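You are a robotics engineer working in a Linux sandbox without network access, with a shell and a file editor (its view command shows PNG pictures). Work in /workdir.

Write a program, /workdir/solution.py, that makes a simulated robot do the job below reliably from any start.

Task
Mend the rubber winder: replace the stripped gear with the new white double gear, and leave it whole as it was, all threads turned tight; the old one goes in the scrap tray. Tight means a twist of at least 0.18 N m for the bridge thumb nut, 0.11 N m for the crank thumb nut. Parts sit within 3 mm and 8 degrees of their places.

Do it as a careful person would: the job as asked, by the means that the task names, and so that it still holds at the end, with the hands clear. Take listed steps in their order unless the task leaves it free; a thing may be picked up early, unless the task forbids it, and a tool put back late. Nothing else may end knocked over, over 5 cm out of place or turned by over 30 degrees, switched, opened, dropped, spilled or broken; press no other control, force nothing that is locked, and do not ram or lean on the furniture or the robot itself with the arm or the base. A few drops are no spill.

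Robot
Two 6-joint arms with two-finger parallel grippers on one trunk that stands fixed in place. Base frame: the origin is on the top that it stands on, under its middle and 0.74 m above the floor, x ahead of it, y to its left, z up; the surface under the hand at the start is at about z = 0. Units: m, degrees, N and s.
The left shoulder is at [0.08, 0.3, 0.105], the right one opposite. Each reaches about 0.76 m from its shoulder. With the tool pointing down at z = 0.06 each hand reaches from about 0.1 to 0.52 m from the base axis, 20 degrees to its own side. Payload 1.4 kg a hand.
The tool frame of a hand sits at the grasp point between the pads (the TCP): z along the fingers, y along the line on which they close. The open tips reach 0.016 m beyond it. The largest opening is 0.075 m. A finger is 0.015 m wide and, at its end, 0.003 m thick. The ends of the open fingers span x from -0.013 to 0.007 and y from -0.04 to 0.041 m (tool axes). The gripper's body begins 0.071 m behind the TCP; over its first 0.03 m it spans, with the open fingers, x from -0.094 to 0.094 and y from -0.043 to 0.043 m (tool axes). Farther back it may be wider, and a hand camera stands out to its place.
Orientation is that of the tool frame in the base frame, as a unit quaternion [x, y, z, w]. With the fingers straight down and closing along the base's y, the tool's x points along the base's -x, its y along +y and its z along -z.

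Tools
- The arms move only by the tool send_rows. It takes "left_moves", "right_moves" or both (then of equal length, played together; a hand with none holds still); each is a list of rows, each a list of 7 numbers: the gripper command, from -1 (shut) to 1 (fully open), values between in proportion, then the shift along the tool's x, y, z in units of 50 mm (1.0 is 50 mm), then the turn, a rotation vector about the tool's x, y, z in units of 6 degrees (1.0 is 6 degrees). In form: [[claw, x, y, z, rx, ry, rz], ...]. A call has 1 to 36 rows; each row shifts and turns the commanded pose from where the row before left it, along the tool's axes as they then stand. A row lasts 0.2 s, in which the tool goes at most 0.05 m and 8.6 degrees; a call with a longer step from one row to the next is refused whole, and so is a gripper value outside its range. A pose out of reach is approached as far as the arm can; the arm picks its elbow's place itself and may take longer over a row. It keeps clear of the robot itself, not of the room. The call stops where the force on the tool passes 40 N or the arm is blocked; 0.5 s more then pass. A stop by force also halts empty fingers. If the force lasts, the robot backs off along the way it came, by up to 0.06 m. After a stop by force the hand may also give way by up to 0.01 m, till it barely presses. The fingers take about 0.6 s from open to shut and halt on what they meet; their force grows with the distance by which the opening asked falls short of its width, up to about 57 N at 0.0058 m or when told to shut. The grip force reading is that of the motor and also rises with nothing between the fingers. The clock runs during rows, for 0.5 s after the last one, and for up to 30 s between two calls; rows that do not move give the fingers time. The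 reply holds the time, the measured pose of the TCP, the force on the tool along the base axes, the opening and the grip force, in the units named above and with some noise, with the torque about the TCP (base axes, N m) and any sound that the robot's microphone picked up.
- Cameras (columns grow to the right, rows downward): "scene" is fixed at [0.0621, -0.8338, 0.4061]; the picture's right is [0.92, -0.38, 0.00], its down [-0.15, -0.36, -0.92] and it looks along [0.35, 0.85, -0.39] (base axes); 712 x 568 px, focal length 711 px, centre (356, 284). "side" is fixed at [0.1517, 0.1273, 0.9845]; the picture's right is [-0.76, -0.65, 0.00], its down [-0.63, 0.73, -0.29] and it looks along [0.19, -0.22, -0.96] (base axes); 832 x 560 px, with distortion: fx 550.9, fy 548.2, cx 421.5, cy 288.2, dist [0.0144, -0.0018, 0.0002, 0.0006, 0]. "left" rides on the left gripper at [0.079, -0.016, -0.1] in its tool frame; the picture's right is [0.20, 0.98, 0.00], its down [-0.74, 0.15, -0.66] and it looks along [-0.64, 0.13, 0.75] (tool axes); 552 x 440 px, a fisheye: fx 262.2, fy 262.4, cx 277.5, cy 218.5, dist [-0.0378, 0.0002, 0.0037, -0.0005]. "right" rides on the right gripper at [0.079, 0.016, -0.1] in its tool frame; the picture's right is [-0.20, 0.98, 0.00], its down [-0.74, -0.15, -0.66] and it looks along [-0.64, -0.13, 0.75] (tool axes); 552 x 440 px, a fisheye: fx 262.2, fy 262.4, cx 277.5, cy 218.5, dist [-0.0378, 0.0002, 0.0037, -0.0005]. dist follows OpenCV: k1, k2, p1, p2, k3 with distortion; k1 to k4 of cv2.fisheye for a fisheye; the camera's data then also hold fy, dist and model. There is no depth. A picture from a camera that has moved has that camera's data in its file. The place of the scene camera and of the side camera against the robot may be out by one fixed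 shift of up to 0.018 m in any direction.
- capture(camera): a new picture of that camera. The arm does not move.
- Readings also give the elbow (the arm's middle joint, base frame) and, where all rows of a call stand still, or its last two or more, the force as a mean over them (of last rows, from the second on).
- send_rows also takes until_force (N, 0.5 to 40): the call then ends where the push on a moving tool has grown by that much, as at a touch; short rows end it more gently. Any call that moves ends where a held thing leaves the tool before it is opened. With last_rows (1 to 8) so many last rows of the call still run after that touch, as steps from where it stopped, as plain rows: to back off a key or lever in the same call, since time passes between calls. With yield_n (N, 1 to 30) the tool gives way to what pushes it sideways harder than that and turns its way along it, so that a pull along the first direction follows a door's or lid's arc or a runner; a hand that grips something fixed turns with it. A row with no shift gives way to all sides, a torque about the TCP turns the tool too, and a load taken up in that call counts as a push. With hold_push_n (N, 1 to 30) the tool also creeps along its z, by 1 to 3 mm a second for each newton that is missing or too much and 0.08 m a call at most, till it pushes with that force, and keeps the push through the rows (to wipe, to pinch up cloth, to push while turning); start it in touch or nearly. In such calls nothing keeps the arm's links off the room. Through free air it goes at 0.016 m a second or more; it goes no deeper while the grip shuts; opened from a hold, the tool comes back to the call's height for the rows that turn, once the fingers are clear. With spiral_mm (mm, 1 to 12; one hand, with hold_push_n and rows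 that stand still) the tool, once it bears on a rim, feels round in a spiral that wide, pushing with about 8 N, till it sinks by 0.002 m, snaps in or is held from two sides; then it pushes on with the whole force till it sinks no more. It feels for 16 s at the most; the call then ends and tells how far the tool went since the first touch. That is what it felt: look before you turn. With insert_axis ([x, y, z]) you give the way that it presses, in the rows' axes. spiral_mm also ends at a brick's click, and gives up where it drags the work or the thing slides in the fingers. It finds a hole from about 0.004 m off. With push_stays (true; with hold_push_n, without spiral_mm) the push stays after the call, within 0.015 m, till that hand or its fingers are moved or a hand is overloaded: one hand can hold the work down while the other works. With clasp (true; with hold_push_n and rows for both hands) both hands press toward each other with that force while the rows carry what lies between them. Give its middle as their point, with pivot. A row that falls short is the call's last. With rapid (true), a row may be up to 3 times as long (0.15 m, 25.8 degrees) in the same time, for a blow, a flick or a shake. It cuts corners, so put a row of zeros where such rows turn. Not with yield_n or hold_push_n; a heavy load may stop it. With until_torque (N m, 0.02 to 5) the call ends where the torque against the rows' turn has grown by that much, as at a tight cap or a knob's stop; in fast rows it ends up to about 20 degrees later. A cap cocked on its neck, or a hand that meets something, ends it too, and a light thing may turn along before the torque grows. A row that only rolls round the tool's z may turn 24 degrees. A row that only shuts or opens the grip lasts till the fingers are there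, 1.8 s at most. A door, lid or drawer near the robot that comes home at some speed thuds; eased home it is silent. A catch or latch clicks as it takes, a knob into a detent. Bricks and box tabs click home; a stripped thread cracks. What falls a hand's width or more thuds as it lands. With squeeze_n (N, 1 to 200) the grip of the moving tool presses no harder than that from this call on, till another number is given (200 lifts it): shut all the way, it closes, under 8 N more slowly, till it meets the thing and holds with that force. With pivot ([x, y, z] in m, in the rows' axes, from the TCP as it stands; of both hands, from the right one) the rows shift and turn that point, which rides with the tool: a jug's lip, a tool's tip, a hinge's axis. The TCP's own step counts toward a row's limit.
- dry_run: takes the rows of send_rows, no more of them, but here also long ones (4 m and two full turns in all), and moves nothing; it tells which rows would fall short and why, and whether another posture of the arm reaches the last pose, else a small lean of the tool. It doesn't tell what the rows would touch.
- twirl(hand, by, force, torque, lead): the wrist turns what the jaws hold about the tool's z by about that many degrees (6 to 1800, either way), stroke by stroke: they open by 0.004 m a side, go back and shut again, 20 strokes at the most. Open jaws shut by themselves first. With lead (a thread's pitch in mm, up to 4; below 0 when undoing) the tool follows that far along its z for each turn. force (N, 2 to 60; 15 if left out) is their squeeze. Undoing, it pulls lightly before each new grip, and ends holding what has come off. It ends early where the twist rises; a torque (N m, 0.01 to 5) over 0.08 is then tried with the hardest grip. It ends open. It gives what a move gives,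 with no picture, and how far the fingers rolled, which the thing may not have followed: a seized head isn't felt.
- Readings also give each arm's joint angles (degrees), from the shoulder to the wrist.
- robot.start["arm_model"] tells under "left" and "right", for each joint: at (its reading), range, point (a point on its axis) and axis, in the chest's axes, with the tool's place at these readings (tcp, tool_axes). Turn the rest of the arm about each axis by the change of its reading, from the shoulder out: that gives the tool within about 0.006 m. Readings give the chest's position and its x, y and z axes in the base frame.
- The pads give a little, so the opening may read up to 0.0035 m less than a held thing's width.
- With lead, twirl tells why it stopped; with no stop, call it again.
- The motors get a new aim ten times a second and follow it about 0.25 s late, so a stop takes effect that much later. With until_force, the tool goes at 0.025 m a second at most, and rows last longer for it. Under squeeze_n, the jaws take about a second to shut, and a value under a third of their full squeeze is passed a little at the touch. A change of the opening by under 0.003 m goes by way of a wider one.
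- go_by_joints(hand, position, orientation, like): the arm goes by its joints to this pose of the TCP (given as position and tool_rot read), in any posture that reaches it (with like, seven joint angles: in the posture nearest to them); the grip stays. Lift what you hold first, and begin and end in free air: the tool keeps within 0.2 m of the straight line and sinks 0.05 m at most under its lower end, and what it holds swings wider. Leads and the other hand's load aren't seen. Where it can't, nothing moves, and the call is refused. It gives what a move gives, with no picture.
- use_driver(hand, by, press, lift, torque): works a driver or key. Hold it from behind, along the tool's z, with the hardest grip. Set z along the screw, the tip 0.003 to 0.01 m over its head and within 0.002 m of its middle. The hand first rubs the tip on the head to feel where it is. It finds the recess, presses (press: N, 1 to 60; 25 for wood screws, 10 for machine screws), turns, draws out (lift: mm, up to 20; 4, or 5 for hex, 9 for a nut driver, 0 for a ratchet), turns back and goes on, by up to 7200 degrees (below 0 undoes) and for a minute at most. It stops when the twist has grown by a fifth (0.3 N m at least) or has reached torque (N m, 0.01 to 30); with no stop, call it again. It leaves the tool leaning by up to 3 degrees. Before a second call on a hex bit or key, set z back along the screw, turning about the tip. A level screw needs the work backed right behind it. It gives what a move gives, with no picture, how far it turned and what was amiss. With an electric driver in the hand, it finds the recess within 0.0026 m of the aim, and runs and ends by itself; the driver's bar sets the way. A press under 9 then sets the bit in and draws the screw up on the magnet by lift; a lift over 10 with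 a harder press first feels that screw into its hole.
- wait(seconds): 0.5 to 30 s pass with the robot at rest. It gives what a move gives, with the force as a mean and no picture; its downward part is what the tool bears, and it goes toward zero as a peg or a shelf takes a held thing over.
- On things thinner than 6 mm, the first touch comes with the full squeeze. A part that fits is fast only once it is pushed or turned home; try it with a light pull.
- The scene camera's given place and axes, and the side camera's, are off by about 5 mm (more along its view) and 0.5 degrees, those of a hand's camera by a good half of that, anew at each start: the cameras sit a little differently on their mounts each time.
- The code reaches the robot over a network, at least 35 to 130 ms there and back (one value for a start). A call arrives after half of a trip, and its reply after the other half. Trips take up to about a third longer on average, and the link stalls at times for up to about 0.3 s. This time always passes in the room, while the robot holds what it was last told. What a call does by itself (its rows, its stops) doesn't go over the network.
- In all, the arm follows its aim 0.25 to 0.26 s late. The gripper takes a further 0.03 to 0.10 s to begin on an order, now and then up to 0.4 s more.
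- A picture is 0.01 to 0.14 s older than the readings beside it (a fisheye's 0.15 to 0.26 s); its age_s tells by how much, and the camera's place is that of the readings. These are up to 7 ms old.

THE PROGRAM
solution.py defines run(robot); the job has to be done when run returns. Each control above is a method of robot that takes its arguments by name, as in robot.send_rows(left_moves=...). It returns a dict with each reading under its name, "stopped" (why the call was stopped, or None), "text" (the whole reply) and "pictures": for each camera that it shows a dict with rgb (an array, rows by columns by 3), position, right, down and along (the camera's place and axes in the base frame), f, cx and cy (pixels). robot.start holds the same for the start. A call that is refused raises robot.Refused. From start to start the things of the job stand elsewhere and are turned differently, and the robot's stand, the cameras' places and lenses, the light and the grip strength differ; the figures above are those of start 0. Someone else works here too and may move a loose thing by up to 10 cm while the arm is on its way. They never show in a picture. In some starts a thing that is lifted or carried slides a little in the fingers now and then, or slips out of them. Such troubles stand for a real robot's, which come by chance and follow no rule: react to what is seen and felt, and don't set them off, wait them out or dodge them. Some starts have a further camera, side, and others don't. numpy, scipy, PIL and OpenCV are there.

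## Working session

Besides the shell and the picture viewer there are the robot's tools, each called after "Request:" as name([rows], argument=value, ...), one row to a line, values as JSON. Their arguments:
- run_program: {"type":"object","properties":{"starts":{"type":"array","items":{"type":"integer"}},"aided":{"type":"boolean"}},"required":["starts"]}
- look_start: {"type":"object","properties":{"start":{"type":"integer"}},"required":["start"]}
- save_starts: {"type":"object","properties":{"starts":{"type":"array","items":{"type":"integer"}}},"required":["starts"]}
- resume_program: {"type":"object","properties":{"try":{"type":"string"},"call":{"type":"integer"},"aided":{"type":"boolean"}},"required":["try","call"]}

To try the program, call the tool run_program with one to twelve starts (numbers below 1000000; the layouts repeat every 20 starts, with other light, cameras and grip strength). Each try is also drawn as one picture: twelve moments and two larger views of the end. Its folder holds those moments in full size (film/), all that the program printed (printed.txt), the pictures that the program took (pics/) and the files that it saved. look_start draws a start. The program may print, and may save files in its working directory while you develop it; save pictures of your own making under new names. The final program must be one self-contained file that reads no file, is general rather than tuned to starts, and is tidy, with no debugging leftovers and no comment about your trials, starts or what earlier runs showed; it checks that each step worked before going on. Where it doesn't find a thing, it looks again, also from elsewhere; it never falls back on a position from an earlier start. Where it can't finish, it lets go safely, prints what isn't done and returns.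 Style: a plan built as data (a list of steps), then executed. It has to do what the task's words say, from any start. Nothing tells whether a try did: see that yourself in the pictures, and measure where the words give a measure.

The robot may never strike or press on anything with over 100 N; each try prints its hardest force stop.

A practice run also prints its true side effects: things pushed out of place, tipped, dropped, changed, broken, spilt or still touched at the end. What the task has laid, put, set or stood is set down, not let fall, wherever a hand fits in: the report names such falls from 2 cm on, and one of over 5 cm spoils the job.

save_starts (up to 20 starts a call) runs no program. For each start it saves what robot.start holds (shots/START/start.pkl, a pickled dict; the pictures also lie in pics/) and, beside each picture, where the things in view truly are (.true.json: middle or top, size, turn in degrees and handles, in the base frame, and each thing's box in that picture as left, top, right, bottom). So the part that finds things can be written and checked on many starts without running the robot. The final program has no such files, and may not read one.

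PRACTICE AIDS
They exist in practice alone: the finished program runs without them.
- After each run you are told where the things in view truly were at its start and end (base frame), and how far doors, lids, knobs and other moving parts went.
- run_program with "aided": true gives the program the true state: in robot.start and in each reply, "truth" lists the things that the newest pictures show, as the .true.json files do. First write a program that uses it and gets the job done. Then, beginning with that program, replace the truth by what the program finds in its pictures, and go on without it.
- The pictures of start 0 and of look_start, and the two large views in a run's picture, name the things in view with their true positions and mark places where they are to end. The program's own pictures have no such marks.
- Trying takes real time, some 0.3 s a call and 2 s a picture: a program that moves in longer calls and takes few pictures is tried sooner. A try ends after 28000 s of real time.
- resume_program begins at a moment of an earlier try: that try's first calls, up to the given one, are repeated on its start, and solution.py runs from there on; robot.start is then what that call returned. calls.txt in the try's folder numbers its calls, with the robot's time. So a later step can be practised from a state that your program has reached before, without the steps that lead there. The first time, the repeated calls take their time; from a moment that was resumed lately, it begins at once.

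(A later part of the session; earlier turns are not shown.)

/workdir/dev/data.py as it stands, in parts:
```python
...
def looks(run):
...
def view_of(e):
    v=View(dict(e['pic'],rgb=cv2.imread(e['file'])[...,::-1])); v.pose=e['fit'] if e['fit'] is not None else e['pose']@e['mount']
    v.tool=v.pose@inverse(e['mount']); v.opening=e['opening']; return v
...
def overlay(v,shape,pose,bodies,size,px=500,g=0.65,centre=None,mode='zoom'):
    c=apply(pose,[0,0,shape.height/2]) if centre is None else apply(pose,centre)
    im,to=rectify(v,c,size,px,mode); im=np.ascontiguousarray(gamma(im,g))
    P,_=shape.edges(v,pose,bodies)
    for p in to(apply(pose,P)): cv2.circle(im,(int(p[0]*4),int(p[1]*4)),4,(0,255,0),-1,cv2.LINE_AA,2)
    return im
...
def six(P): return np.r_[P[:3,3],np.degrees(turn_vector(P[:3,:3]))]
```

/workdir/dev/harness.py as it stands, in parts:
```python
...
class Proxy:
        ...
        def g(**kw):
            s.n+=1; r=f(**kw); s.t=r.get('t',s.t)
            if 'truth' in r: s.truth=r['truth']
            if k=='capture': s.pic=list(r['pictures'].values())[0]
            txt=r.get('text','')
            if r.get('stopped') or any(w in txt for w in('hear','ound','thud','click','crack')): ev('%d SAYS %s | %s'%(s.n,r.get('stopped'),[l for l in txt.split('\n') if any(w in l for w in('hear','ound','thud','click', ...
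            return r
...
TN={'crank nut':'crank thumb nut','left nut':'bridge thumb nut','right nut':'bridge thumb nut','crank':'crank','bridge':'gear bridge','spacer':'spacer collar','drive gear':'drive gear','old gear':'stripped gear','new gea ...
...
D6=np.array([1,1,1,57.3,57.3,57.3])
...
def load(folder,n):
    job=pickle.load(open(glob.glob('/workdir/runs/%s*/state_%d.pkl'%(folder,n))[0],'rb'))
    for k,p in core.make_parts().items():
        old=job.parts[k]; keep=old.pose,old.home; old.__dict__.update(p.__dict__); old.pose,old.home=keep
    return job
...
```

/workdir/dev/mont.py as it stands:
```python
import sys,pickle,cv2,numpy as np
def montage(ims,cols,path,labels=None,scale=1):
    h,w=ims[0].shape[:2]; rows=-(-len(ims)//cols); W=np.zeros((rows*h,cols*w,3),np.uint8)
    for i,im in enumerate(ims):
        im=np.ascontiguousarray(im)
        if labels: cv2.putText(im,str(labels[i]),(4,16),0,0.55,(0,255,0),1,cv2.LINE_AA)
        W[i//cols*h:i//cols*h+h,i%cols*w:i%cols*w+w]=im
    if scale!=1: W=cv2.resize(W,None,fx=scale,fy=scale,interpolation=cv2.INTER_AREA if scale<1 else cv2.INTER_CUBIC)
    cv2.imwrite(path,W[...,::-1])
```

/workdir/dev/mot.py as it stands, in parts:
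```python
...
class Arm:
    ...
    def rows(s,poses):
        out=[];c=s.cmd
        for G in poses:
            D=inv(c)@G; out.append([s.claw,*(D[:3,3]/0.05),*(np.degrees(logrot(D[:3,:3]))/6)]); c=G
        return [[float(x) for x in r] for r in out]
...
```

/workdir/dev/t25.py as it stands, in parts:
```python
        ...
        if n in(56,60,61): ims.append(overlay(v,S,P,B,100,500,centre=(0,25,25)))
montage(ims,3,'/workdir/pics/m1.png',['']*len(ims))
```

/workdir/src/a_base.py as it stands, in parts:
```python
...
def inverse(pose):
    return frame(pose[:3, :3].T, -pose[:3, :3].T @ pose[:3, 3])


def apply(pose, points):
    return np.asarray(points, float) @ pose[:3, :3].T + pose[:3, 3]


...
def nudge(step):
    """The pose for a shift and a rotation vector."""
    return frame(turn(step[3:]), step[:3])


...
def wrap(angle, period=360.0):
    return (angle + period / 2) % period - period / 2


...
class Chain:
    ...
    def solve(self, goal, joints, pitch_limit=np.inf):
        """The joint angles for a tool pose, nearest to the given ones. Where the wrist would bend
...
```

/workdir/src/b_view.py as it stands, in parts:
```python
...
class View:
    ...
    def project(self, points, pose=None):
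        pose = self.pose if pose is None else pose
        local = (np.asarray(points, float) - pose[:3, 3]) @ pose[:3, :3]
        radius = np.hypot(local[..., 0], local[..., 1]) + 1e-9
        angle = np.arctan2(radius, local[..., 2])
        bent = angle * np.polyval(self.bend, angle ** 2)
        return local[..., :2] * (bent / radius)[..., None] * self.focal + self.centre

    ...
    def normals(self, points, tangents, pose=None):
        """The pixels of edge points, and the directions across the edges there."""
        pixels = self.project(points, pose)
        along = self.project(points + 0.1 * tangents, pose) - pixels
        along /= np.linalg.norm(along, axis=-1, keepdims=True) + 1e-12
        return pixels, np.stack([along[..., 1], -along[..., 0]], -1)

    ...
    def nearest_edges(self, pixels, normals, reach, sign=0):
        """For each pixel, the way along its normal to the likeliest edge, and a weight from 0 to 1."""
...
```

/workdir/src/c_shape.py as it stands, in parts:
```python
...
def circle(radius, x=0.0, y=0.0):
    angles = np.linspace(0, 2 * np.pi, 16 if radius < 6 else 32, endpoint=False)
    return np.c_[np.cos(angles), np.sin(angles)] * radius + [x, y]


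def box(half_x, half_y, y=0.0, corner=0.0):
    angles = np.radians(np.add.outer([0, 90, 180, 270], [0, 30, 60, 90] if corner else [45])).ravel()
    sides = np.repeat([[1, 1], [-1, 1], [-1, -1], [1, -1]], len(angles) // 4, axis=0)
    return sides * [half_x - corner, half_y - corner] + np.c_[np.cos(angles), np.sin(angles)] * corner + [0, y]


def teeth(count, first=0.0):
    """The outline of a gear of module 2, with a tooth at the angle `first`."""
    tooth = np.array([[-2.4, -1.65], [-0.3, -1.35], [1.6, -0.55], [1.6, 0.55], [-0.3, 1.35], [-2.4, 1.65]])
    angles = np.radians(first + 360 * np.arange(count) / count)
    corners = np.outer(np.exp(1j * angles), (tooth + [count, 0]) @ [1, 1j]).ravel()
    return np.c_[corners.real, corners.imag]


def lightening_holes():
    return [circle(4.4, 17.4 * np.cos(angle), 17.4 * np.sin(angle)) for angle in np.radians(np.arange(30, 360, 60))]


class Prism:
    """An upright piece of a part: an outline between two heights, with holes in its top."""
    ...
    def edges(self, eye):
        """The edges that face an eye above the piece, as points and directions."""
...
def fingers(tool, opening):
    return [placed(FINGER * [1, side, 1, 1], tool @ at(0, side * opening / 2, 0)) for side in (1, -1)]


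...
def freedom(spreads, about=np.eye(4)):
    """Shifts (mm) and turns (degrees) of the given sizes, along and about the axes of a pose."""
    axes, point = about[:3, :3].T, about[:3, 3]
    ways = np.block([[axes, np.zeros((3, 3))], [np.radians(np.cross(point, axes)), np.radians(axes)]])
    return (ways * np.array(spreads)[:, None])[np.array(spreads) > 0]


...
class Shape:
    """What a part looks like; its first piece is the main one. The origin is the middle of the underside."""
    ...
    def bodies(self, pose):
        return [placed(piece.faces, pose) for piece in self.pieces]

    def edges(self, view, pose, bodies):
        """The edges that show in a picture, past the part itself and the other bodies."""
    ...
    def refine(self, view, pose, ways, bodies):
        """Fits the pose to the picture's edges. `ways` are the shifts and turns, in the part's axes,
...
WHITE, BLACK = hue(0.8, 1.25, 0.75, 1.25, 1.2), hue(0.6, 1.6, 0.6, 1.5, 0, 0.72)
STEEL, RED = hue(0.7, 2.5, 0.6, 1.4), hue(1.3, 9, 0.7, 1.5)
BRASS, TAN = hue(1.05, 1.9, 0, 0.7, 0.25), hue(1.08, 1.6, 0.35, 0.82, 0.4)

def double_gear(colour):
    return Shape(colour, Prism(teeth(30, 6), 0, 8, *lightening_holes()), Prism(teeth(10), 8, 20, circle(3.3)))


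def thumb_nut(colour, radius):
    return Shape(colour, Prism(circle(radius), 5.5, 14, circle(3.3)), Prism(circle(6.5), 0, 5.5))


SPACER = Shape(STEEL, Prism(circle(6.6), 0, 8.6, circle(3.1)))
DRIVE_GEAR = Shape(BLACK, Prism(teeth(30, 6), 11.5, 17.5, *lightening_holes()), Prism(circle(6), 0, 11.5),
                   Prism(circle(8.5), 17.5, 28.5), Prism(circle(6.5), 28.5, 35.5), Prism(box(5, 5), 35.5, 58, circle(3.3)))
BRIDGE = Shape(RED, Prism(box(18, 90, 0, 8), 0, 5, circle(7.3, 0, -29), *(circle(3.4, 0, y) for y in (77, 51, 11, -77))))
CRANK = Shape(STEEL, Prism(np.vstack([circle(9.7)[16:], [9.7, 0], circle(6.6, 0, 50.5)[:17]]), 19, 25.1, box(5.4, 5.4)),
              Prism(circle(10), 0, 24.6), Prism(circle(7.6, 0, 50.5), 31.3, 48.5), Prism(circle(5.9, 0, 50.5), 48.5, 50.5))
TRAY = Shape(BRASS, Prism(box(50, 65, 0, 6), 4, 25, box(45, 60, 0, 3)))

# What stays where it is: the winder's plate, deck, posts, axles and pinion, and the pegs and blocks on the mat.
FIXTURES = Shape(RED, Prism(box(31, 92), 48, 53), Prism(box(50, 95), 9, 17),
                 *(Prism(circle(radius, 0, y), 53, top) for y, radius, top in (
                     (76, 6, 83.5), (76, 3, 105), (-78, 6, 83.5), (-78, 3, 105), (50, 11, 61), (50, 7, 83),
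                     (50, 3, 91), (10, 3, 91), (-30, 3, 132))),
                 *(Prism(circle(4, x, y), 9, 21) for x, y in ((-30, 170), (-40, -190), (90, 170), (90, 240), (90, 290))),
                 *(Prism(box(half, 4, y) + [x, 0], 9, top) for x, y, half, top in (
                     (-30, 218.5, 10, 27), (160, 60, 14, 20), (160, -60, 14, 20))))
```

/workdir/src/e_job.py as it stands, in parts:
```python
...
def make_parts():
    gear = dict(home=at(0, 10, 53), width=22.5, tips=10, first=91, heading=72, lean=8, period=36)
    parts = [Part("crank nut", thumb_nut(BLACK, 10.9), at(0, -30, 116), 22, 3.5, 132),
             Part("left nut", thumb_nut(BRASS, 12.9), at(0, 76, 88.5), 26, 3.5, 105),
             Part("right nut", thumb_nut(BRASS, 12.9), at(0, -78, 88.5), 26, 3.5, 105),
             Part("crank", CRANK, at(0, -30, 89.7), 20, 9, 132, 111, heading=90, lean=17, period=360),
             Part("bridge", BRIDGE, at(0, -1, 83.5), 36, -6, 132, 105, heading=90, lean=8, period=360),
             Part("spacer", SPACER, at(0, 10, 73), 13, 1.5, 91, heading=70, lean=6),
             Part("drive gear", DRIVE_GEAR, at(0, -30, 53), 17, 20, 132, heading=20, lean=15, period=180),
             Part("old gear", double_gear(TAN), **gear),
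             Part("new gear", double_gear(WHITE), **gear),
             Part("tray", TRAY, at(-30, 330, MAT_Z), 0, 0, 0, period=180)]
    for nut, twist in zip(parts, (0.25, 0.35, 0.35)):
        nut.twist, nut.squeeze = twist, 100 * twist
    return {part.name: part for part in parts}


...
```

```bash
cd /workdir; grep -h "spacer" runs/017_start14/events.txt | cut -c1-150 | head -40; python - <<'E'
import pickle
L=pickle.load(open('/workdir/runs/017_start14/log.pkl','rb'))
K=[e for e in L if e['kind']=='look']
seen={}
for e in K:
    for t in e['truth']: seen.setdefault(t['name'],t)
for k,t in seen.items(): print(k,{a:b for a,b in t.items() if a not in('name','box')})
E
```

```text
219 match spacer [1.7 11.4 73.0] y-0.0 t0.0 s0.63 c1.0 T[0 10 73.0] y0 t0
221 match spacer [-0.0 9.8 73.0] y-0.0 t0.0 s0.79 c1.0 T[0 10 73.0] y0 t0
224 match spacer [1.6 11.4 73.0] y-0.0 t0.0 s0.62 c1.0 T[0 10 73.0] y0 t0
227 match spacer [1.4 11.7 73.0] y-0.0 t0.0 s0.61 c1.0 T[0 10 73.0] y0 t0
230 match spacer [0.6 12.0 73.0] y-0.0 t0.0 s0.00 cNone T[0 10 73.0] y1 t1
232 grasp spacer [-0.3 11.5 97.3] y0.0 t0.2 s0.33/0.49 slid [-0.4 -0.8 -1.0 -6.1 2.0 0.0] op11.6 T[-1 10 98.0] y2 t1
234 grasp spacer [-82.4 43.0 35.7] y-30.7 t5.6 s0.44/0.56 slid [-0.7 -0.8 -0.4 -3.9 5.0 -0.0] op11.6 T[-84 42 36.0] y-29 t12
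238 match spacer [-90.0 37.0 9.0] y-30.8 t0.0 s0.77 c1.0 T[-90 37 9.0] y-29 t0
== park spacer: call 238 t 574 cpu 46
314 match spacer [-90.1 36.9 9.0] y-30.8 t0.0 s0.71 c1.0 T[-90 37 9.0] y-29 t0
316 match spacer [-90.2 36.9 9.0] y-30.8 t0.0 s0.64 c1.0 T[-90 37 9.0] y-29 t0
319 match spacer [-89.9 36.6 9.0] y-30.8 t0.3 s0.46 cNone T[-90 37 9.0] y-29 t0
321 grasp spacer [-89.1 37.3 30.3] y-30.8 t0.7 s0.48/0.76 slid [-0.9 -0.8 1.5 -4.5 5.5 -0.0] op11.6 T[-89 37 32.0] y-29 t1
323 grasp spacer [-0.2 11.6 102.3] y-0.5 t2.4 s0.57/0.55 slid [-0.0 -0.1 -0.0 -0.2 0.2 -0.0] op11.6 T[0 12 101.0] y2 t9
325 grasp spacer [-0.2 11.1 102.3] y-0.6 t2.3 s0.54/0.56 slid [0.1 -0.0 0.0 0.3 0.1 0.0] op11.6 T[0 11 101.0] y2 t9
327 grasp spacer [0.0 10.7 102.3] y-0.6 t2.3 s0.59/0.56 slid [-0.0 0.0 0.1 0.3 0.1 0.0] op11.6 T[0 11 101.0] y2 t8
329 grasp spacer [-0.1 10.5 92.4] y-0.6 t0.2 s0.67/0.61 slid [0.5 1.5 -0.8 9.8 -3.6 0.0] op11.6 T[0 11 91.0] y1 t7
329 probe spacer [-0.1 0.5 1.4 -0.1 -0.2 -0.2] F [-3.5, -1.8, 4.2]
331 grasp spacer [-0.3 10.4 98.3] y-0.6 t0.1 s0.62/0.60 slid [0.6 1.4 -0.9 9.4 -3.5 -0.0] op11.6 T[-1 11 97.0] y1 t7
333 grasp spacer [1.2 10.3 102.8] y-0.4 t2.3 s0.57/0.66 slid [0.6 1.5 -0.8 10.2 -3.6 0.0] op11.6 T[1 11 102.0] y2 t8
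335 grasp spacer [0.4 10.5 102.7] y-0.5 t2.1 s0.62/0.59 slid [-0.1 -0.1 0.0 -0.7 0.4 -0.0] op11.6 T[0 11 102.0] y2 t8
337 grasp spacer [-0.0 9.3 85.7] y-0.5 t1.2 s0.56/0.61 slid [0.5 1.2 -0.7 8.6 -3.1 0.0] op11.6 T[0 10 85.0] y2 t6
337 probe spacer [-0.0 -0.7 -5.3 -0.9 0.8 -0.0] F [-0.9, -1.2, 0.8]
338 seat spacer [0.4 -1.2 9.5 0.3 -1.3 -0.1] F [1.5, 1.3, 6.9]
339 seat spacer [-0.2 -0.1 8.9 0.3 -1.3 4.1] F [-2.2, -1.8, 6.9]
340 seat spacer [0.5 -1.8 8.4 -0.1 -1.0 -4.1] F [-1.6, -1.2, 7.5]
341 seat spacer [-0.3 0.0 7.9 0.2 -1.3 7.9] F [-2.2, -0.7, 7.3]
342 seat spacer [0.6 -1.8 7.2 -0.2 -1.0 -7.6] F [-1.1, -0.8, 6.3]
343 TROUBLE the spacer does not go home
345 grasp spacer [2.2 10.3 100.8] y-0.1 t1.5 s0.69/0.68 slid [0.5 1.4 -0.7 9.4 -3.3 0.0] op11.5 T[1 10 100.0] y2 t7
347 grasp spacer [-0.1 10.2 101.3] y-0.4 t1.8 s0.66/0.71 slid [0.5 1.4 -0.6 10.5 -3.7 0.0] op11.5 T[0 11 100.0] y2 t8
349 grasp spacer [0.0 9.3 86.4] y-0.5 t1.0 s0.54/0.69 slid [0.4 1.2 -0.8 8.5 -3.1 0.0] op11.5 T[0 10 85.0] y2 t5
349 probe spacer [0.4 0.5 -5.4 7.9 -2.4 0.0] F [-0.2, 0.1, 0.3]
350 seat spacer [0.3 -0.3 0.3 0.2 -0.5 0.2] F [-2.5, -2.2, 0.0]
353 match spacer [0.0 10.0 74.1] y-0.2 t0.1 s0.54 c1.0 T[0 10 73.0] y2 t0
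== put_on spacer: call 353 t 763 cpu 70
pinion {'centre': [0.355, -0.12, 0.068], 'size': [0.023, 0.023, 0.03], 'yaw': -90.0, 'tilt': 0, 'foot_top_z': [0.053, 0.083]}
white double gear {'centre': [0.263, -0.35, 0.019], 'size': [0.063, 0.063, 0.02], 'yaw': 12.0, 'tilt': 0, 'foot_top_z': [0.009, 0.029]}
drive gear {'centre': [0.355, -0.2, 0.082], 'size': [0.063, 0.063, 0.058], 'yaw': -90.0, 'tilt': 0, 'foot_top_z': [0.053, 0.111]}
gear bridge {'centre': [0.355, -0.171, 0.086], 'size': [0.18, 0.036, 0.005], 'yaw': -90.0, 'tilt': 0, 'foot_top_z': [0.084, 0.089]}
crank {'centre': [0.355, -0.174, 0.115], 'size': [0.07, 0.02, 0.051], 'yaw': -90.0, 'tilt': 2, 'foot_top_z': [0.088, 0.142]}
bridge thumb nut {'centre': [0.355, -0.094, 0.096], 'size': [0.026, 0.026, 0.014], 'yaw': -90.0, 'tilt': 0, 'foot_top_z': [0.089, 0.103]}
crank thumb nut {'centre': [0.355, -0.2, 0.123], 'size': [0.022, 0.022, 0.014], 'yaw': -90.0, 'tilt': 0, 'foot_top_z': [0.116, 0.13]}
stripped gear {'centre': [0.355, -0.16, 0.063], 'size': [0.063, 0.063, 0.02], 'yaw': -90.0, 'tilt': 0, 'foot_top_z': [0.053, 0.073]}
scrap tray {'top': [0.325, 0.16, 0.013], 'size': [0.12, 0.09], 'yaw': -90.0}
winder frame {'centre': [0.355, -0.17, 0.071], 'size': [0.19, 0.1, 0.123], 'yaw': -90.0, 'tilt': 0, 'foot_top_z': [0.009, 0.132]}
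winder board {'centre': [0.395, -0.17, 0.014], 'size': [0.86, 0.36, 0.027], 'yaw': -90.0, 'tilt': 0, 'foot_top_z': [0.0, 0.027]}
ring weight {'centre': [0.27, -0.71, 0.01], 'size': [0.032, 0.032, 0.02], 'yaw': -90.0, 'tilt': 0, 'foot_top_z': [0.0, 0.02]}
bare wing panel {'centre': [0.139, -0.695, 0.014], 'size': [0.053, 0.151, 0.003], 'yaw': 90.0, 'tilt': 180, 'foot_top_z': [0.012, 0.015]}
winder leaflet {'centre': [0.685, -0.17, 0.133], 'size': [0.42, 0.193, 0.265], 'yaw': -90.0, 'tilt': 0, 'foot_top_z': [0.0, 0.265]}
spacer collar {'centre': [0.355, -0.16, 0.078], 'size': [0.014, 0.014, 0.01], 'yaw': -90.0, 'tilt': 0, 'foot_top_z': [0.073, 0.083]}
```

```bash
cd /workdir; cat > dev/rings.py <<'E'
from data import *
import collections
# rings.py part : corrections (outward, up) of each edge ring of a part's model, from pictures of it at rest
def origin_of(K):
    c=[t['centre'] for e in K for t in e['truth'] or [] if t['name']=='winder frame']; return -np.array([c[0][0],c[0][1],0])*1e3
def episodes(name,runs,maxd=230):
    out=collections.defaultdict(list)
    for run in runs:
        K=[e for e in looks(run+'/') if e['fit'] is not None and 'file' in e]; W=origin_of(K)
        for e in K[4:]:
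            if e['load'] and TN[e['load']]==TN[name]: continue
            for t in e['truth']:
                if t['name']!=TN[name] or t.get('tilt',0)>(2 if name=='crank' else 0): continue
                if name=='tray': p=np.array(t['top'])*1e3+W; p[2]=9
                else: p=np.array(t['centre'])*1e3+W; p[2]-=t['size'][2]*500
                yaw=wrap(t['yaw']+90)
                if name=='crank': a=np.radians(yaw); p[:2]-=25.5*np.array([-np.sin(a),np.cos(a)])
                for z in (9,23,53,73,83.5,88.5,116):
                    if abs(p[2]-z)<0.9 and np.linalg.norm(e['fit'][:3,3]-p)<maxd and not('nut' in name and z>50): out[run,round(p[0]),round(p[1]),z,yaw].append(e); break
    return out
def screens(e,v,name):
    P=make_parts(); B=fingers(v.tool,v.opening)+FIXTURES.bodies(np.eye(4))
    for k,p in e['poses'].items():
        if k!=name and k!='tray' and not(TN[k]==TN.get(name) and 'nut' in k and p[2,3]<50): B+=P[k].shape.bodies(v.tool@e['grasp'] if k==e['load'] else p)
    return B
def labelled(S,P,v,B):
    pts,tan=S.edges(v,P,B); lab=[]
    rings=[(i,'top%d'%j,r[0]) for i,p in enumerate(S.pieces) for j,r in enumerate(p.top)]+[(i,'foot',p.foot[0]) for i,p in enumerate(S.pieces)]
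    from scipy.spatial import cKDTree
    allp=np.vstack([r[2] for r in rings]); names=sum([['%d %s'%(r[0],r[1] if r[1] in('top0','foot') or len(S.pieces[r[0]].holes)<6 else 'holes')]*len(r[2]) for r in rings],[])
    if not len(pts): return pts,tan,np.array([])
    d,i=cKDTree(allp).query(pts); lab=np.array([names[k] if dd<1e-6 else 'upright' for dd,k in zip(d,i)])
    return pts,tan,lab
def fit(S,name,runs,per=5,show=6,maxd=230):
    E=episodes(name,runs,maxd); rows=[]; ims=[]; rng=np.random.default_rng(0)
    for ep,(key,es) in enumerate(E.items()):
        P0=at(*key[1:]); got=[]
        for e in [es[k] for k in rng.permutation(len(es))[:3*per]]:
            v=view_of(e); B=screens(e,v,name); P,s=S.refine(v,P0,freedom([0.5,0.5,0,0,0,0.5]),B)
            if s>0.35 and len(S.edges(v,P,B)[0])>45: got.append((v,B,P,s,e))
            if len(got)>=per: break
        for v,B,P,s,e in got:
            P=P0@nudge(np.median([six(inverse(P0)@g[2]) for g in got],0)/D6)
            pts,tan,lab=labelled(S,P,v,B)
            px,nn=v.normals(apply(P,pts),tan@P[:3,:3].T); miss,w=v.nearest_edges(px,nn,2.0)
            def sl(d): return ((v.project(apply(P,pts+0.05*d))-px)*nn).sum(1)/0.05
            rad=np.cross(tan,UP); up=np.abs(tan[:,2])>0.9; rad[up]=pts[up]*[1,1,0]/np.linalg.norm(pts[up,:2],axis=1,keepdims=True)
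            rows.append((ep,lab,miss,w,sl(rad),sl(UP),sl(np.eye(3)[0]),sl(np.eye(3)[1])))
            ims.append((v,P,B,'%s %d %.2f'%(key[0][9:],e['n'],s)))
    labs=sorted(set(np.concatenate([r[1] for r in rows]))); n=2*len(labs)+2*len(E); A=[]
    for ep,lab,miss,w,sr,sz,sx,sy in rows:
        a=np.zeros((len(lab),n)); k=np.array([labs.index(l) for l in lab]); i=np.arange(len(lab))
        a[i,2*k]=sr; a[i,2*k+1]=sz; a[:,2*len(labs)+2*ep]=sx; a[:,2*len(labs)+2*ep+1]=sy; A.append(a)
    A=np.vstack(A); miss,w,lab=(np.concatenate([r[k] for r in rows]) for k in (2,3,1)); x=np.zeros(n)
    prior=np.r_[np.full(2*len(labs),3.),np.full(2*len(E),60.)]
    for it in range(8):
        ww=w/(1+((miss-A@x)/0.5)**2); x=np.linalg.solve((A.T*ww)@A+np.diag(prior),(A.T*ww)@miss)
    print(name,len(E),'episodes',len(rows),'views; mean score %.2f'%np.mean([float(i[3].split()[-1]) for i in ims]))
    for k,l in enumerate(labs):
        m=lab==l; print('  %-9s n%5d out %5.2f up %5.2f  w %.2f inl %.2f -> %.2f'%(l,m.sum(),x[2*k],x[2*k+1],w[m].mean(),(np.minimum(1,4*w)*(np.abs(miss)<0.7))[m].mean(),(np.minimum(1,4*w)*(np.abs(miss-A@x)<0.7))[m].mean()))
    pick=[ims[k] for k in rng.permutation(len(ims))[:show]]
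    return [(overlay(v,S,P,B,max(36,2.4*S.radius),330),overlay(v,S,at(0,0,0)@P,[Prism(circle(900),-500,900).faces],max(36,2.4*S.radius),330),l) for v,P,B,l in pick]
RUNS=['017_start%d'%k for k in (2,5,6,9,14,15)]
if __name__=='__main__':
    ims=[];lab=[]
    for name in sys.argv[1:]:
        name=name.replace('_',' ')
        for a,b,l in fit(make_parts()[name].shape,name,RUNS,show=4 if len(sys.argv)<4 else 2,maxd=330 if name=='tray' else 230): ims+=[a,b]; lab+=[l,'']
    montage(ims,4,'/workdir/pics/m1.png',lab)
E
sed -i 's/^SPACER = .*/SPACER = Shape(STEEL, Prism(circle(6.8), 0, 10, circle(3.2)))/' src/c_shape.py
cd dev; time python rings.py spacer tray
```

```text
spacer 13 episodes 34 views; mean score 0.59
  0 foot    n  380 out -0.00 up  0.58  w 0.80 inl 0.90 -> 0.94
  0 top0    n 1023 out -0.32 up -0.74  w 0.74 inl 0.48 -> 0.71
  0 top1    n  444 out -0.28 up -0.08  w 0.86 inl 0.71 -> 0.91
  upright   n  655 out -0.27 up -0.00  w 0.67 inl 0.43 -> 0.44Traceback (most recent call last):
  File "/workdir/dev/rings.py", line 68, in <module>
    for a,b,l in fit(make_parts()[name].shape,name,RUNS,show=4 if len(sys.argv)<4 else 2,maxd=330 if name=='tray' else 230): ims+=[a,b]; lab+=[l,'']
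                 ~~~^^^^^^^^^^^^^^^^^^^^^^^^^^^^^^^^^^^^^^^^^^^^^^^^^^^^^^^^^^^^^^^^^^^^^^^^^^^^^^^^^^^^^^^^^^^^^^^^^^^^^^^
  File "/workdir/dev/rings.py", line 35, in fit
    E=episodes(name,runs,maxd); rows=[]; ims=[]; rng=np.random.default_rng(0)
  File "/workdir/dev/rings.py", line 14, in episodes
    if name=='tray': p=np.array(t['top'])*1e3+W; p[2]=9
                                ~^^^^^^^
KeyError: 'top'

real	0m6.679s
user	0m5.376s
sys	0m1.461s
```

```bash
cd /workdir/dev; sed -i "s/if name=='tray': p=np.array(t\['top'\])\*1e3+W; p\[2\]=9/if name=='tray': p=np.array(t.get('top') or t['centre'])*1e3+W; p[2]=9/" rings.py; time python rings.py spacer tray
```

```text
spacer 13 episodes 34 views; mean score 0.59
  0 foot    n  380 out -0.00 up  0.58  w 0.80 inl 0.90 -> 0.94
  0 top0    n 1023 out -0.32 up -0.74  w 0.74 inl 0.48 -> 0.71
  0 top1    n  444 out -0.28 up -0.08  w 0.86 inl 0.71 -> 0.91
  upright   n  655 out -0.27 up -0.00  w 0.67 inl 0.43 -> 0.44
tray 6 episodes 29 views; mean score 0.50
  0 foot    n 1216 out -0.99 up -2.32  w 0.77 inl 0.25 -> 0.78
  0 top0    n 3406 out -0.07 up -1.12  w 0.74 inl 0.49 -> 0.59
  0 top1    n 3368 out  0.61 up -0.15  w 0.58 inl 0.39 -> 0.42
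  upright   n  404 out -0.52 up -0.00  w 0.81 inl 0.60 -> 0.89
real	0m13.063s
user	0m12.540s
sys	0m0.897s
```

View /workdir/pics/m1.png

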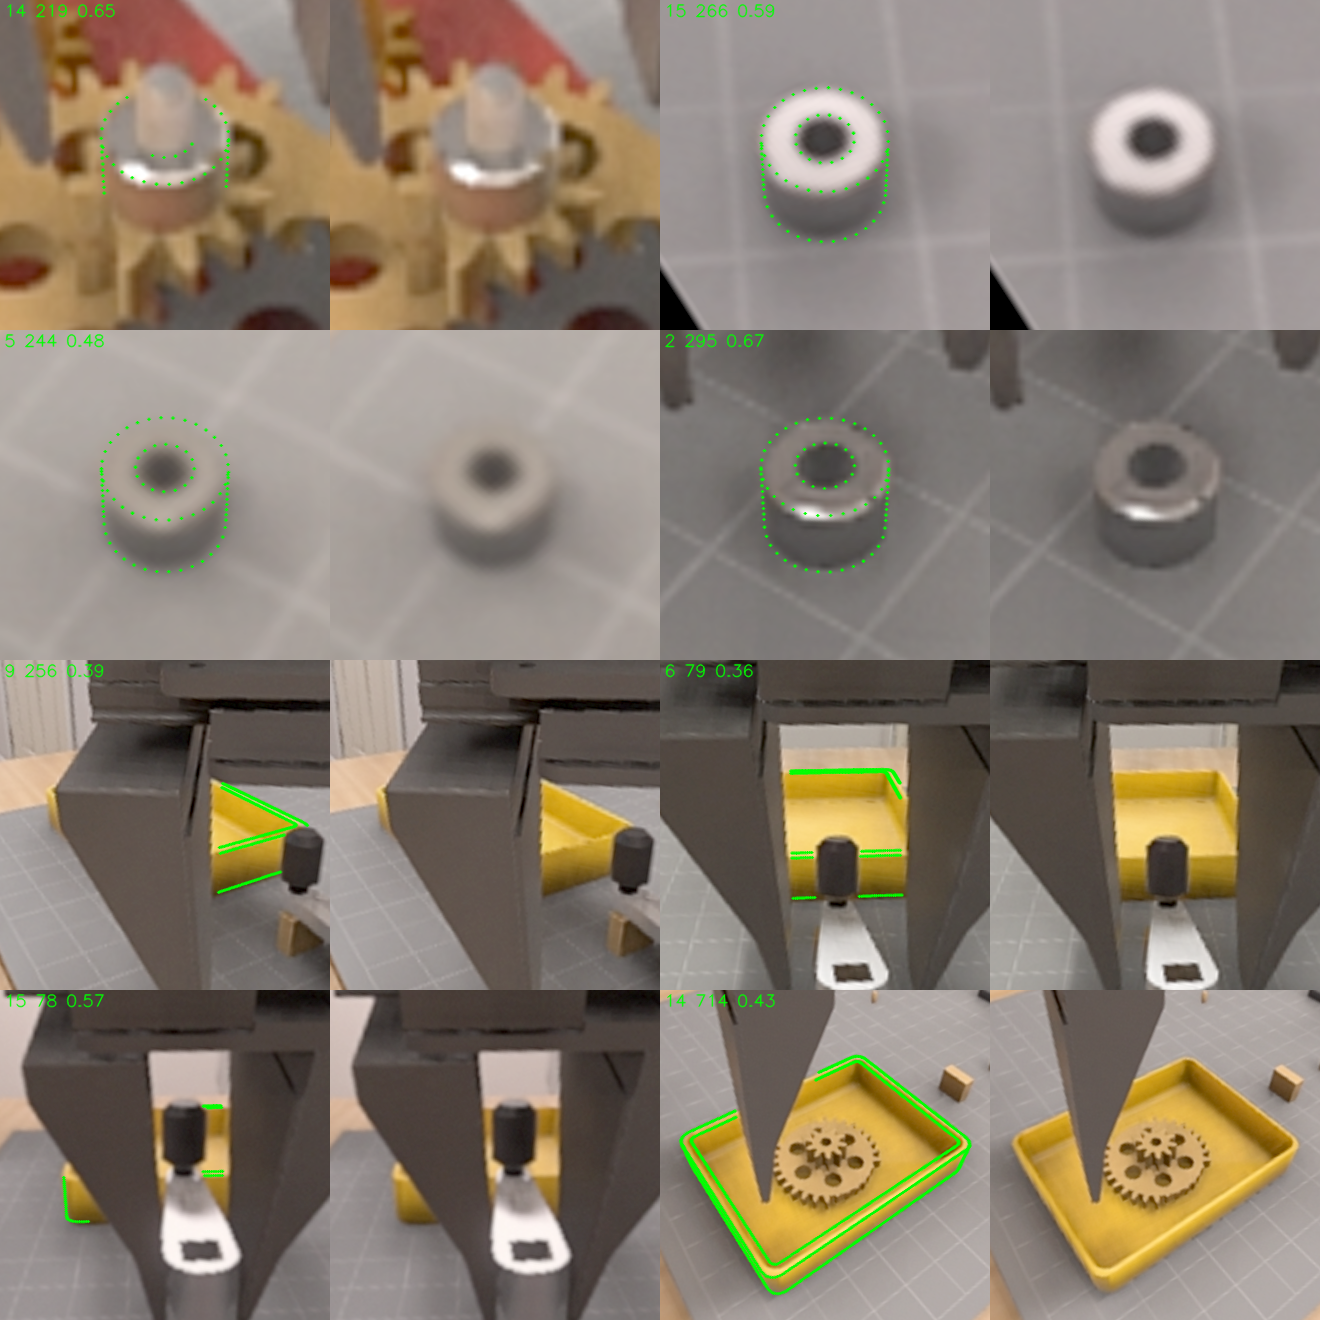

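```bash
cd /workdir; python - <<'E'
import re
s=open('src/c_shape.py').read()
s=re.sub(r'SPACER = .*','SPACER = Shape(STEEL, Prism(circle(6.5), 0.6, 9.3), Prism(circle(2.9), 9.8, 9.9))',s)
s=re.sub(r'TRAY = .*','TRAY = Shape(BRASS, Prism(box(49.3, 64.3, 0, 6), 1.5, 24.5, box(45, 60, 0, 3)))',s)
open('src/c_shape.py','w').write(s)
E
cd dev; time python rings.py spacer tray left_nut crank_nut crank bridge drive_gear old_gear new_gear
```

```text
spacer 13 episodes 35 views; mean score 0.72
  0 foot    n  519 out  0.31 up  0.26  w 0.74 inl 0.79 -> 0.81
  0 top0    n 1015 out  0.02 up -0.16  w 0.75 inl 0.72 -> 0.72
  1 foot    n  203 out -0.03 up  0.11  w 0.88 inl 0.93 -> 0.96
  1 top0    n  407 out  0.01 up  0.10  w 0.88 inl 0.91 -> 0.95
  upright   n  638 out -0.07 up -0.00  w 0.69 inl 0.47 -> 0.46
tray 6 episodes 30 views; mean score 0.55
  0 foot    n 1212 out -0.36 up -0.04  w 0.80 inl 0.78 -> 0.91
  0 top0    n 3855 out  0.48 up -0.88  w 0.80 inl 0.38 -> 0.51
  0 top1    n 3913 out  0.48 up  0.12  w 0.61 inl 0.38 -> 0.40
  upright   n  346 out  0.14 up  0.00  w 0.81 inl 0.84 -> 0.85
left nut 11 episodes 17 views; mean score 0.93
  0 foot    n  730 out -0.17 up -0.27  w 0.76 inl 0.93 -> 0.94
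  0 top0    n 1576 out -0.12 up -0.19  w 0.78 inl 0.94 -> 0.98
  0 top1    n  272 out -0.16 up  0.10  w 0.86 inl 0.96 -> 1.00
  1 foot    n   57 out  0.12 up -0.01  w 0.74 inl 0.93 -> 0.95
  upright   n  256 out -0.07 up -0.00  w 0.74 inl 0.79 -> 0.82
crank nut 5 episodes 23 views; mean score 0.88
  0 foot    n  577 out -0.02 up -0.31  w 0.82 inl 0.81 -> 0.82
  0 top0    n 1318 out -0.06 up -0.13  w 0.80 inl 0.89 -> 0.90
  0 top1    n  353 out -0.25 up  0.06  w 0.86 inl 0.81 -> 0.95
  1 foot    n   71 out  0.14 up  0.08  w 0.80 inl 0.86 -> 0.86
  upright   n  313 out  0.08 up -0.00  w 0.81 inl 0.94 -> 0.96
crank 5 episodes 23 views; mean score 0.64
  0 foot    n  467 out  0.20 up -0.57  w 0.66 inl 0.52 -> 0.67
  0 top0    n 1962 out  0.43 up -0.19  w 0.81 inl 0.56 -> 0.82
  0 top1    n  792 out -0.37 up -0.08  w 0.87 inl 0.66 -> 0.89
  1 foot    n  536 out -0.36 up -0.47  w 0.60 inl 0.56 -> 0.55
  1 top0    n  740 out  0.28 up  0.39  w 0.88 inl 0.62 -> 0.98
  2 foot    n  194 out -0.54 up  0.16  w 0.74 inl 0.44 -> 0.58
  2 top0    n  305 out  0.05 up -0.19  w 0.67 inl 0.59 -> 0.63
  3 foot    n  202 out  0.69 up -0.62  w 0.41 inl 0.08 -> 0.58
  3 top0    n  403 out -0.52 up  0.71  w 0.60 inl 0.35 -> 0.48
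  upright   n 1299 out  0.15 up -0.00  w 0.72 inl 0.56 -> 0.66
bridge 12 episodes 57 views; mean score 0.78
  0 foot    n 5623 out -0.13 up -0.11  w 0.72 inl 0.69 -> 0.69
  0 top0    n14063 out  0.14 up -0.17  w 0.74 inl 0.76 -> 0.80
  0 top1    n  559 out  0.04 up -0.04  w 0.87 inl 0.90 -> 0.98
  0 top2    n  300 out -0.32 up  0.08  w 0.86 inl 0.88 -> 0.99
  0 top3    n  310 out -0.37 up  0.04  w 0.87 inl 0.78 -> 0.98
  0 top4    n  315 out -0.31 up  0.00  w 0.87 inl 0.71 -> 0.98
  0 top5    n  144 out -0.19 up  0.03  w 0.88 inl 0.69 -> 0.94
  upright   n  367 out -0.26 up  0.00  w 0.63 inl 0.65 -> 0.75
drive gear 22 episodes 95 views; mean score 0.62
  0 foot    n 5066 out -0.12 up  0.09  w 0.62 inl 0.53 -> 0.54
  0 holes   n 7958 out  0.37 up  0.46  w 0.77 inl 0.54 -> 0.85
  0 top0    n18701 out -0.13 up  0.30  w 0.67 inl 0.63 -> 0.67
  2 foot    n 1353 out  0.31 up  0.86  w 0.74 inl 0.76 -> 0.93
  2 top0    n 1974 out  0.22 up  0.61  w 0.63 inl 0.49 -> 0.58
  3 foot    n  708 out -0.47 up -0.09  w 0.67 inl 0.46 -> 0.56
  3 top0    n  854 out  0.04 up  0.31  w 0.58 inl 0.57 -> 0.63
  4 foot    n  921 out -0.46 up  0.05  w 0.52 inl 0.28 -> 0.37
  4 top0    n 2318 out -0.04 up -0.22  w 0.63 inl 0.60 -> 0.68
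  4 top1    n  376 out -0.17 up  0.06  w 0.80 inl 0.76 -> 0.81
  upright   n 5355 out -0.09 up  0.00  w 0.68 inl 0.63 -> 0.65
old gear 14 episodes 69 views; mean score 0.57
  0 foot    n 1529 out -0.05 up  1.15  w 0.56 inl 0.33 -> 0.48
  0 holes   n 5937 out  0.34 up -0.06  w 0.83 inl 0.73 -> 0.89
  0 top0    n11729 out -0.07 up -0.06  w 0.52 inl 0.57 -> 0.58
  1 foot    n 1149 out -0.35 up  0.44  w 0.60 inl 0.35 -> 0.54
  1 top0    n 3160 out -0.02 up -0.10  w 0.71 inl 0.73 -> 0.75
  1 top1    n  256 out -0.25 up -0.04  w 0.90 inl 0.87 -> 0.99
  upright   n 1323 out  0.03 up  0.00  w 0.57 inl 0.53 -> 0.54
new gear 15 episodes 67 views; mean score 0.77
  0 foot    n 2379 out  0.01 up  0.45  w 0.59 inl 0.45 -> 0.48
  0 holes   n 6542 out  0.36 up -0.05  w 0.87 inl 0.71 -> 0.89
  0 top0    n13151 out  0.04 up -0.10  w 0.83 inl 0.87 -> 0.88
  1 foot    n 1294 out -0.24 up  0.50  w 0.70 inl 0.38 -> 0.61
  1 top0    n 4891 out -0.02 up -0.12  w 0.72 inl 0.77 -> 0.78
  1 top1    n  442 out -0.30 up -0.07  w 0.89 inl 0.79 -> 1.00
  upright   n 1729 out  0.10 up -0.00  w 0.65 inl 0.62 -> 0.63
real	1m33.747s
user	1m28.169s
sys	0m7.173s
```

```bash
cd /workdir; python - <<'E'
s=open('src/c_shape.py').read()
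i=s.index('def double_gear'); 
s=s[:i]+'''def double_gear(colour):
    return Shape(colour, Prism(teeth(30, 6), 0.5, 7.95, *lightening_holes()), Prism(teeth(10), 8, 19.9, circle(3.0)))


def thumb_nut(colour, radius):
    return Shape(colour, Prism(circle(radius), 5.2, 13.9, circle(3.1)), Prism(circle(6.5), 0, 5.2))


SPACER = Shape(STEEL, Prism(circle(6.55), 0.6, 9.2), Prism(circle(2.9), 9.9, 10))
DRIVE_GEAR = Shape(BLACK, Prism(teeth(30, 6), 11.7, 17.95, *lightening_holes()), Prism(circle(6), 0, 11.7),
                   Prism(circle(8.7), 18.3, 29.1), Prism(circle(6.4), 29.1, 35.8), Prism(box(5, 5), 35.8, 57.9, circle(3.1)))
BRIDGE = Shape(RED, Prism(box(18, 90, 0, 8), 0, 4.95, circle(7.3, 0, -29), *(circle(3.1, 0, y) for y in (77, 51, 11, -77))))
CRANK = Shape(STEEL, Prism(np.vstack([circle(10.1)[16:], [10.1, 0], circle(7, 0, 50.5)[:17]]), 18.5, 25, box(5.05, 5.05)),
              Prism(circle(10.1), 0, 24.9), Prism(circle(7.5, 0, 50.5), 31.3, 48.3), Prism(circle(5.5, 0, 50.5), 48.3, 51))
TRAY = Shape(BRASS, Prism(box(49.5, 64.5, 0, 6), 1.5, 23.8, box(45.5, 60.5, 0, 3)))

# The winder's frame: deck, plate, posts, axles and pinion. And the pegs and blocks that are fixed on the mat.
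FRAME = Shape(RED, Prism(box(31, 92), 48, 53), Prism(box(50, 95), 9, 17),
              *(Prism(circle(radius, 0, y), 53, top) for y, radius, top in (
                  (76, 6, 83.5), (76, 3, 105), (-78, 6, 83.5), (-78, 3, 105), (50, 11, 61), (50, 7, 83),
                  (50, 3, 91), (10, 3, 91), (-30, 3, 132))))
PEGS = Shape(TAN, *(Prism(circle(4, x, y), 9, 21) for x, y in ((-30, 170), (-40, -190), (90, 170), (90, 240), (90, 290))),
             *(Prism(box(half, 4, y) + [x, 0], 9, top) for x, y, half, top in (
                 (-30, 218.5, 10, 27), (160, 60, 14, 20), (160, -60, 14, 20))))
FIXTURES = Shape(RED, *FRAME.pieces, *PEGS.pieces)

'''
open('src/c_shape.py','w').write(s.replace('circle(4.4, 17.4','circle(4.75, 17.4'))
s=open('src/e_job.py').read()
s=s.replace('thumb_nut(BLACK, 10.9)','thumb_nut(BLACK, 10.85)').replace('thumb_nut(BRASS, 12.9)','thumb_nut(BRASS, 12.78)')
open('src/e_job.py','w').write(s)
E
cat > dev/t26.py <<'E'
from rings import *
K=[e for e in looks('017_start14/') if e['fit'] is not None]
ims=[];lab=[]
for n in (13,87,125,198,219,255,268,355,398,449):
    e=min(K,key=lambda e:abs(e['n']-n)); v=view_of(e); P=make_parts(); B=fingers(v.tool,v.opening)
    for k,p in e['poses'].items(): B+=P[k].shape.bodies(v.tool@e['grasp'] if k==e['load'] else p)
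    ims.append(overlay(v,FRAME,np.eye(4),B,260,660,centre=(0,0,45))); lab.append(str(e['n']))
montage([ims[k] for k in (0,2,5,6)],2,'/workdir/pics/m1.png',[lab[k] for k in (0,2,5,6)])
E
cd dev; python t26.py
```

```text
(no output)
```

View /workdir/pics/m1.png

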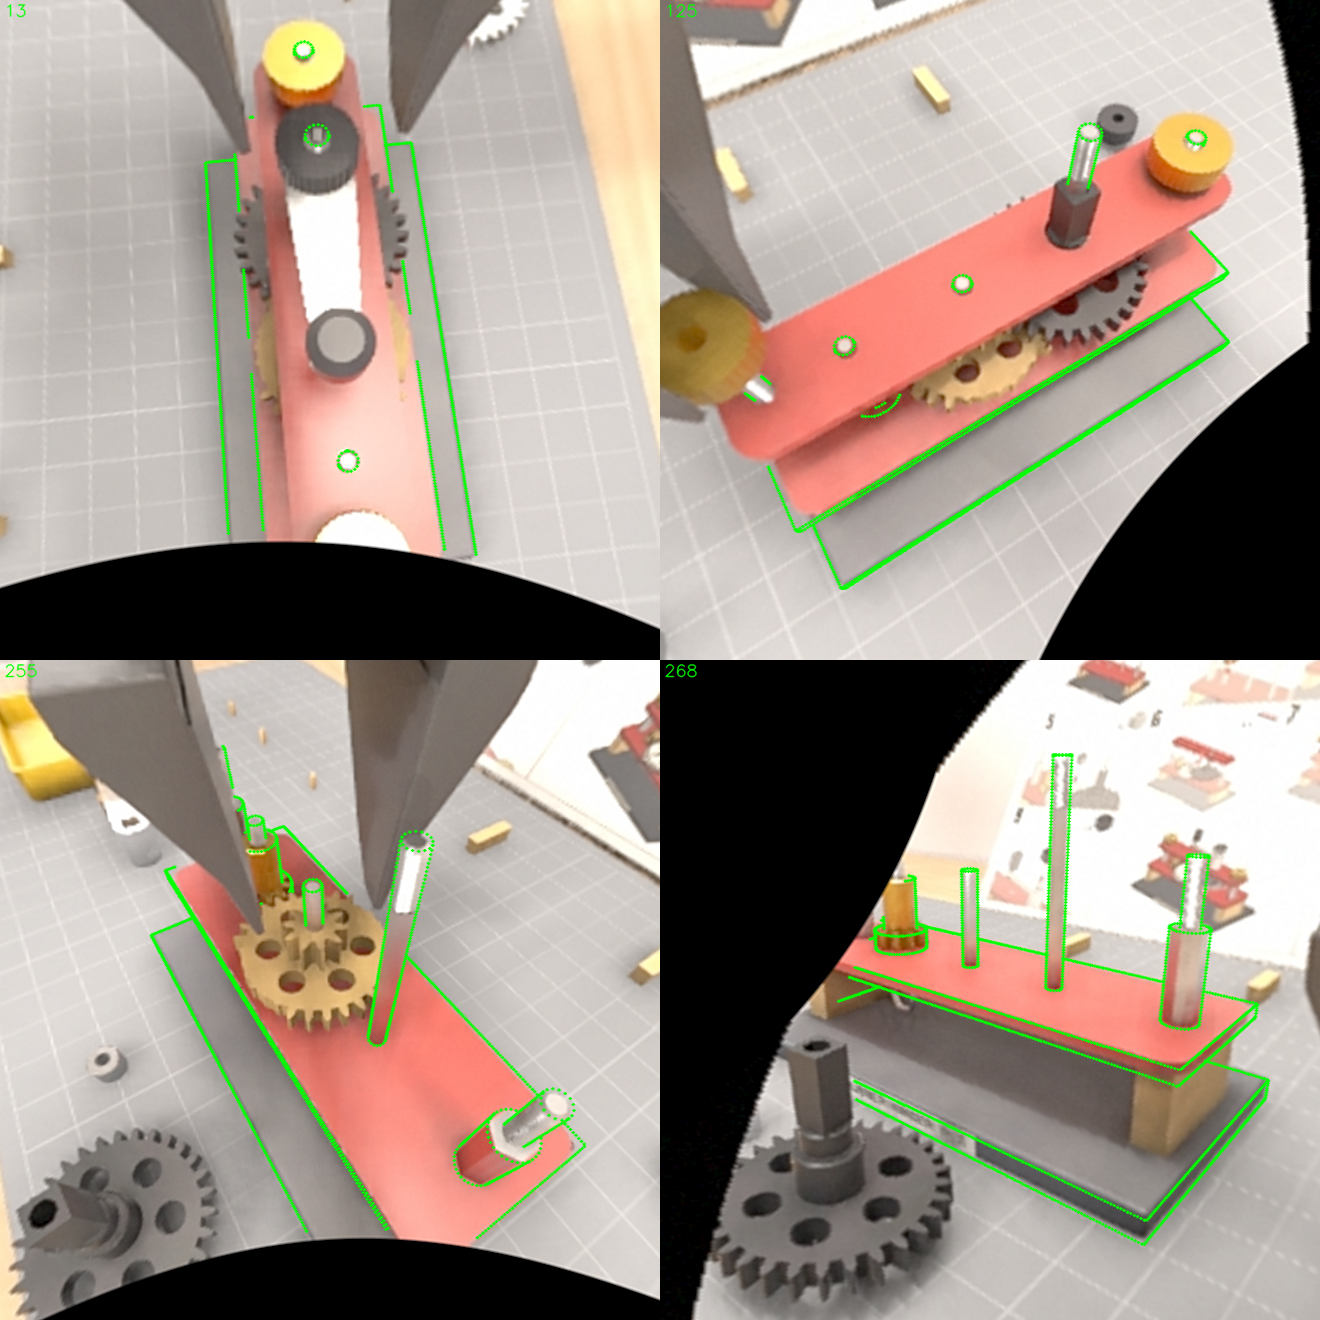

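```bash
cd /workdir; python - <<'E'
s=open('src/c_shape.py').read()
s=s.replace('Prism(box(31, 92), 48, 53), Prism(box(50, 95), 9, 17),','Prism(box(30, 90, 0, 5), 49, 53), Prism(box(50, 95), 9, 17),')
s=s.replace('(76, 6, 83.5)','(76, 6.3, 83.5)').replace('(-78, 6, 83.5)','(-78, 6.3, 83.5)')
open('src/c_shape.py','w').write(s)
E
cat > dev/t27.py <<'E'
from rings import *
import rings
def episodes(name,runs,maxd):
    out={}
    for run in runs:
        K=[e for e in looks(run+'/') if e['fit'] is not None and 'file' in e and np.linalg.norm(e['fit'][:2,3])<170 and e['fit'][2,3]<300][3:]
        for k in range(0,len(K)-10,12): out[run,0,0,0,k*1e-6]=K[k:k+12]
    return out
def screens(e,v,name):
    P=make_parts(); B=fingers(v.tool,v.opening)
    for k,p in e['poses'].items(): B+=P[k].shape.bodies(v.tool@e['grasp'] if k==e['load'] else p)
    return B
rings.episodes=episodes; rings.screens=screens
if __name__=='__main__': fit(FRAME,'frame',['017_start14','017_start15','017_start9'],per=2,show=0)
E
cd dev; time python t27.py
```

```text
frame 29 episodes 58 views; mean score 0.63
  0 foot    n 6768 out -0.20 up -0.64  w 0.79 inl 0.74 -> 0.76
  0 top0    n12458 out  0.24 up -0.52  w 0.69 inl 0.56 -> 0.63
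  1 foot    n 6537 out -0.10 up  1.09  w 0.76 inl 0.73 -> 0.88
  1 top0    n15933 out  0.18 up  0.72  w 0.72 inl 0.66 -> 0.79
  10 foot   n   54 out -0.05 up  0.02  w 0.77 inl 0.96 -> 0.96
  10 top0   n  563 out -0.45 up -0.30  w 0.49 inl 0.23 -> 0.31
  2 foot    n  227 out -0.46 up  0.17  w 0.65 inl 0.45 -> 0.79
  2 top0    n  296 out -0.79 up  0.26  w 0.52 inl 0.29 -> 0.59
  3 top0    n  317 out -0.54 up -0.06  w 0.45 inl 0.35 -> 0.45
  4 foot    n  477 out -0.73 up -0.10  w 0.64 inl 0.27 -> 0.73
  4 top0    n  523 out -0.62 up  0.30  w 0.60 inl 0.19 -> 0.66
  5 top0    n  653 out -0.14 up -0.53  w 0.56 inl 0.27 -> 0.30
  6 foot    n  332 out  0.07 up  0.44  w 0.56 inl 0.38 -> 0.40
  6 top0    n  649 out  0.09 up  0.13  w 0.48 inl 0.38 -> 0.39
  7 top0    n  364 out -0.21 up -0.72  w 0.68 inl 0.33 -> 0.52
  8 top0    n  435 out -0.75 up -0.18  w 0.68 inl 0.35 -> 0.63
  9 top0    n  645 out -0.73 up -0.13  w 0.68 inl 0.25 -> 0.58
  upright   n 8703 out -0.03 up -0.00  w 0.66 inl 0.54 -> 0.54
real	0m20.098s
user	0m17.875s
sys	0m3.113s
```

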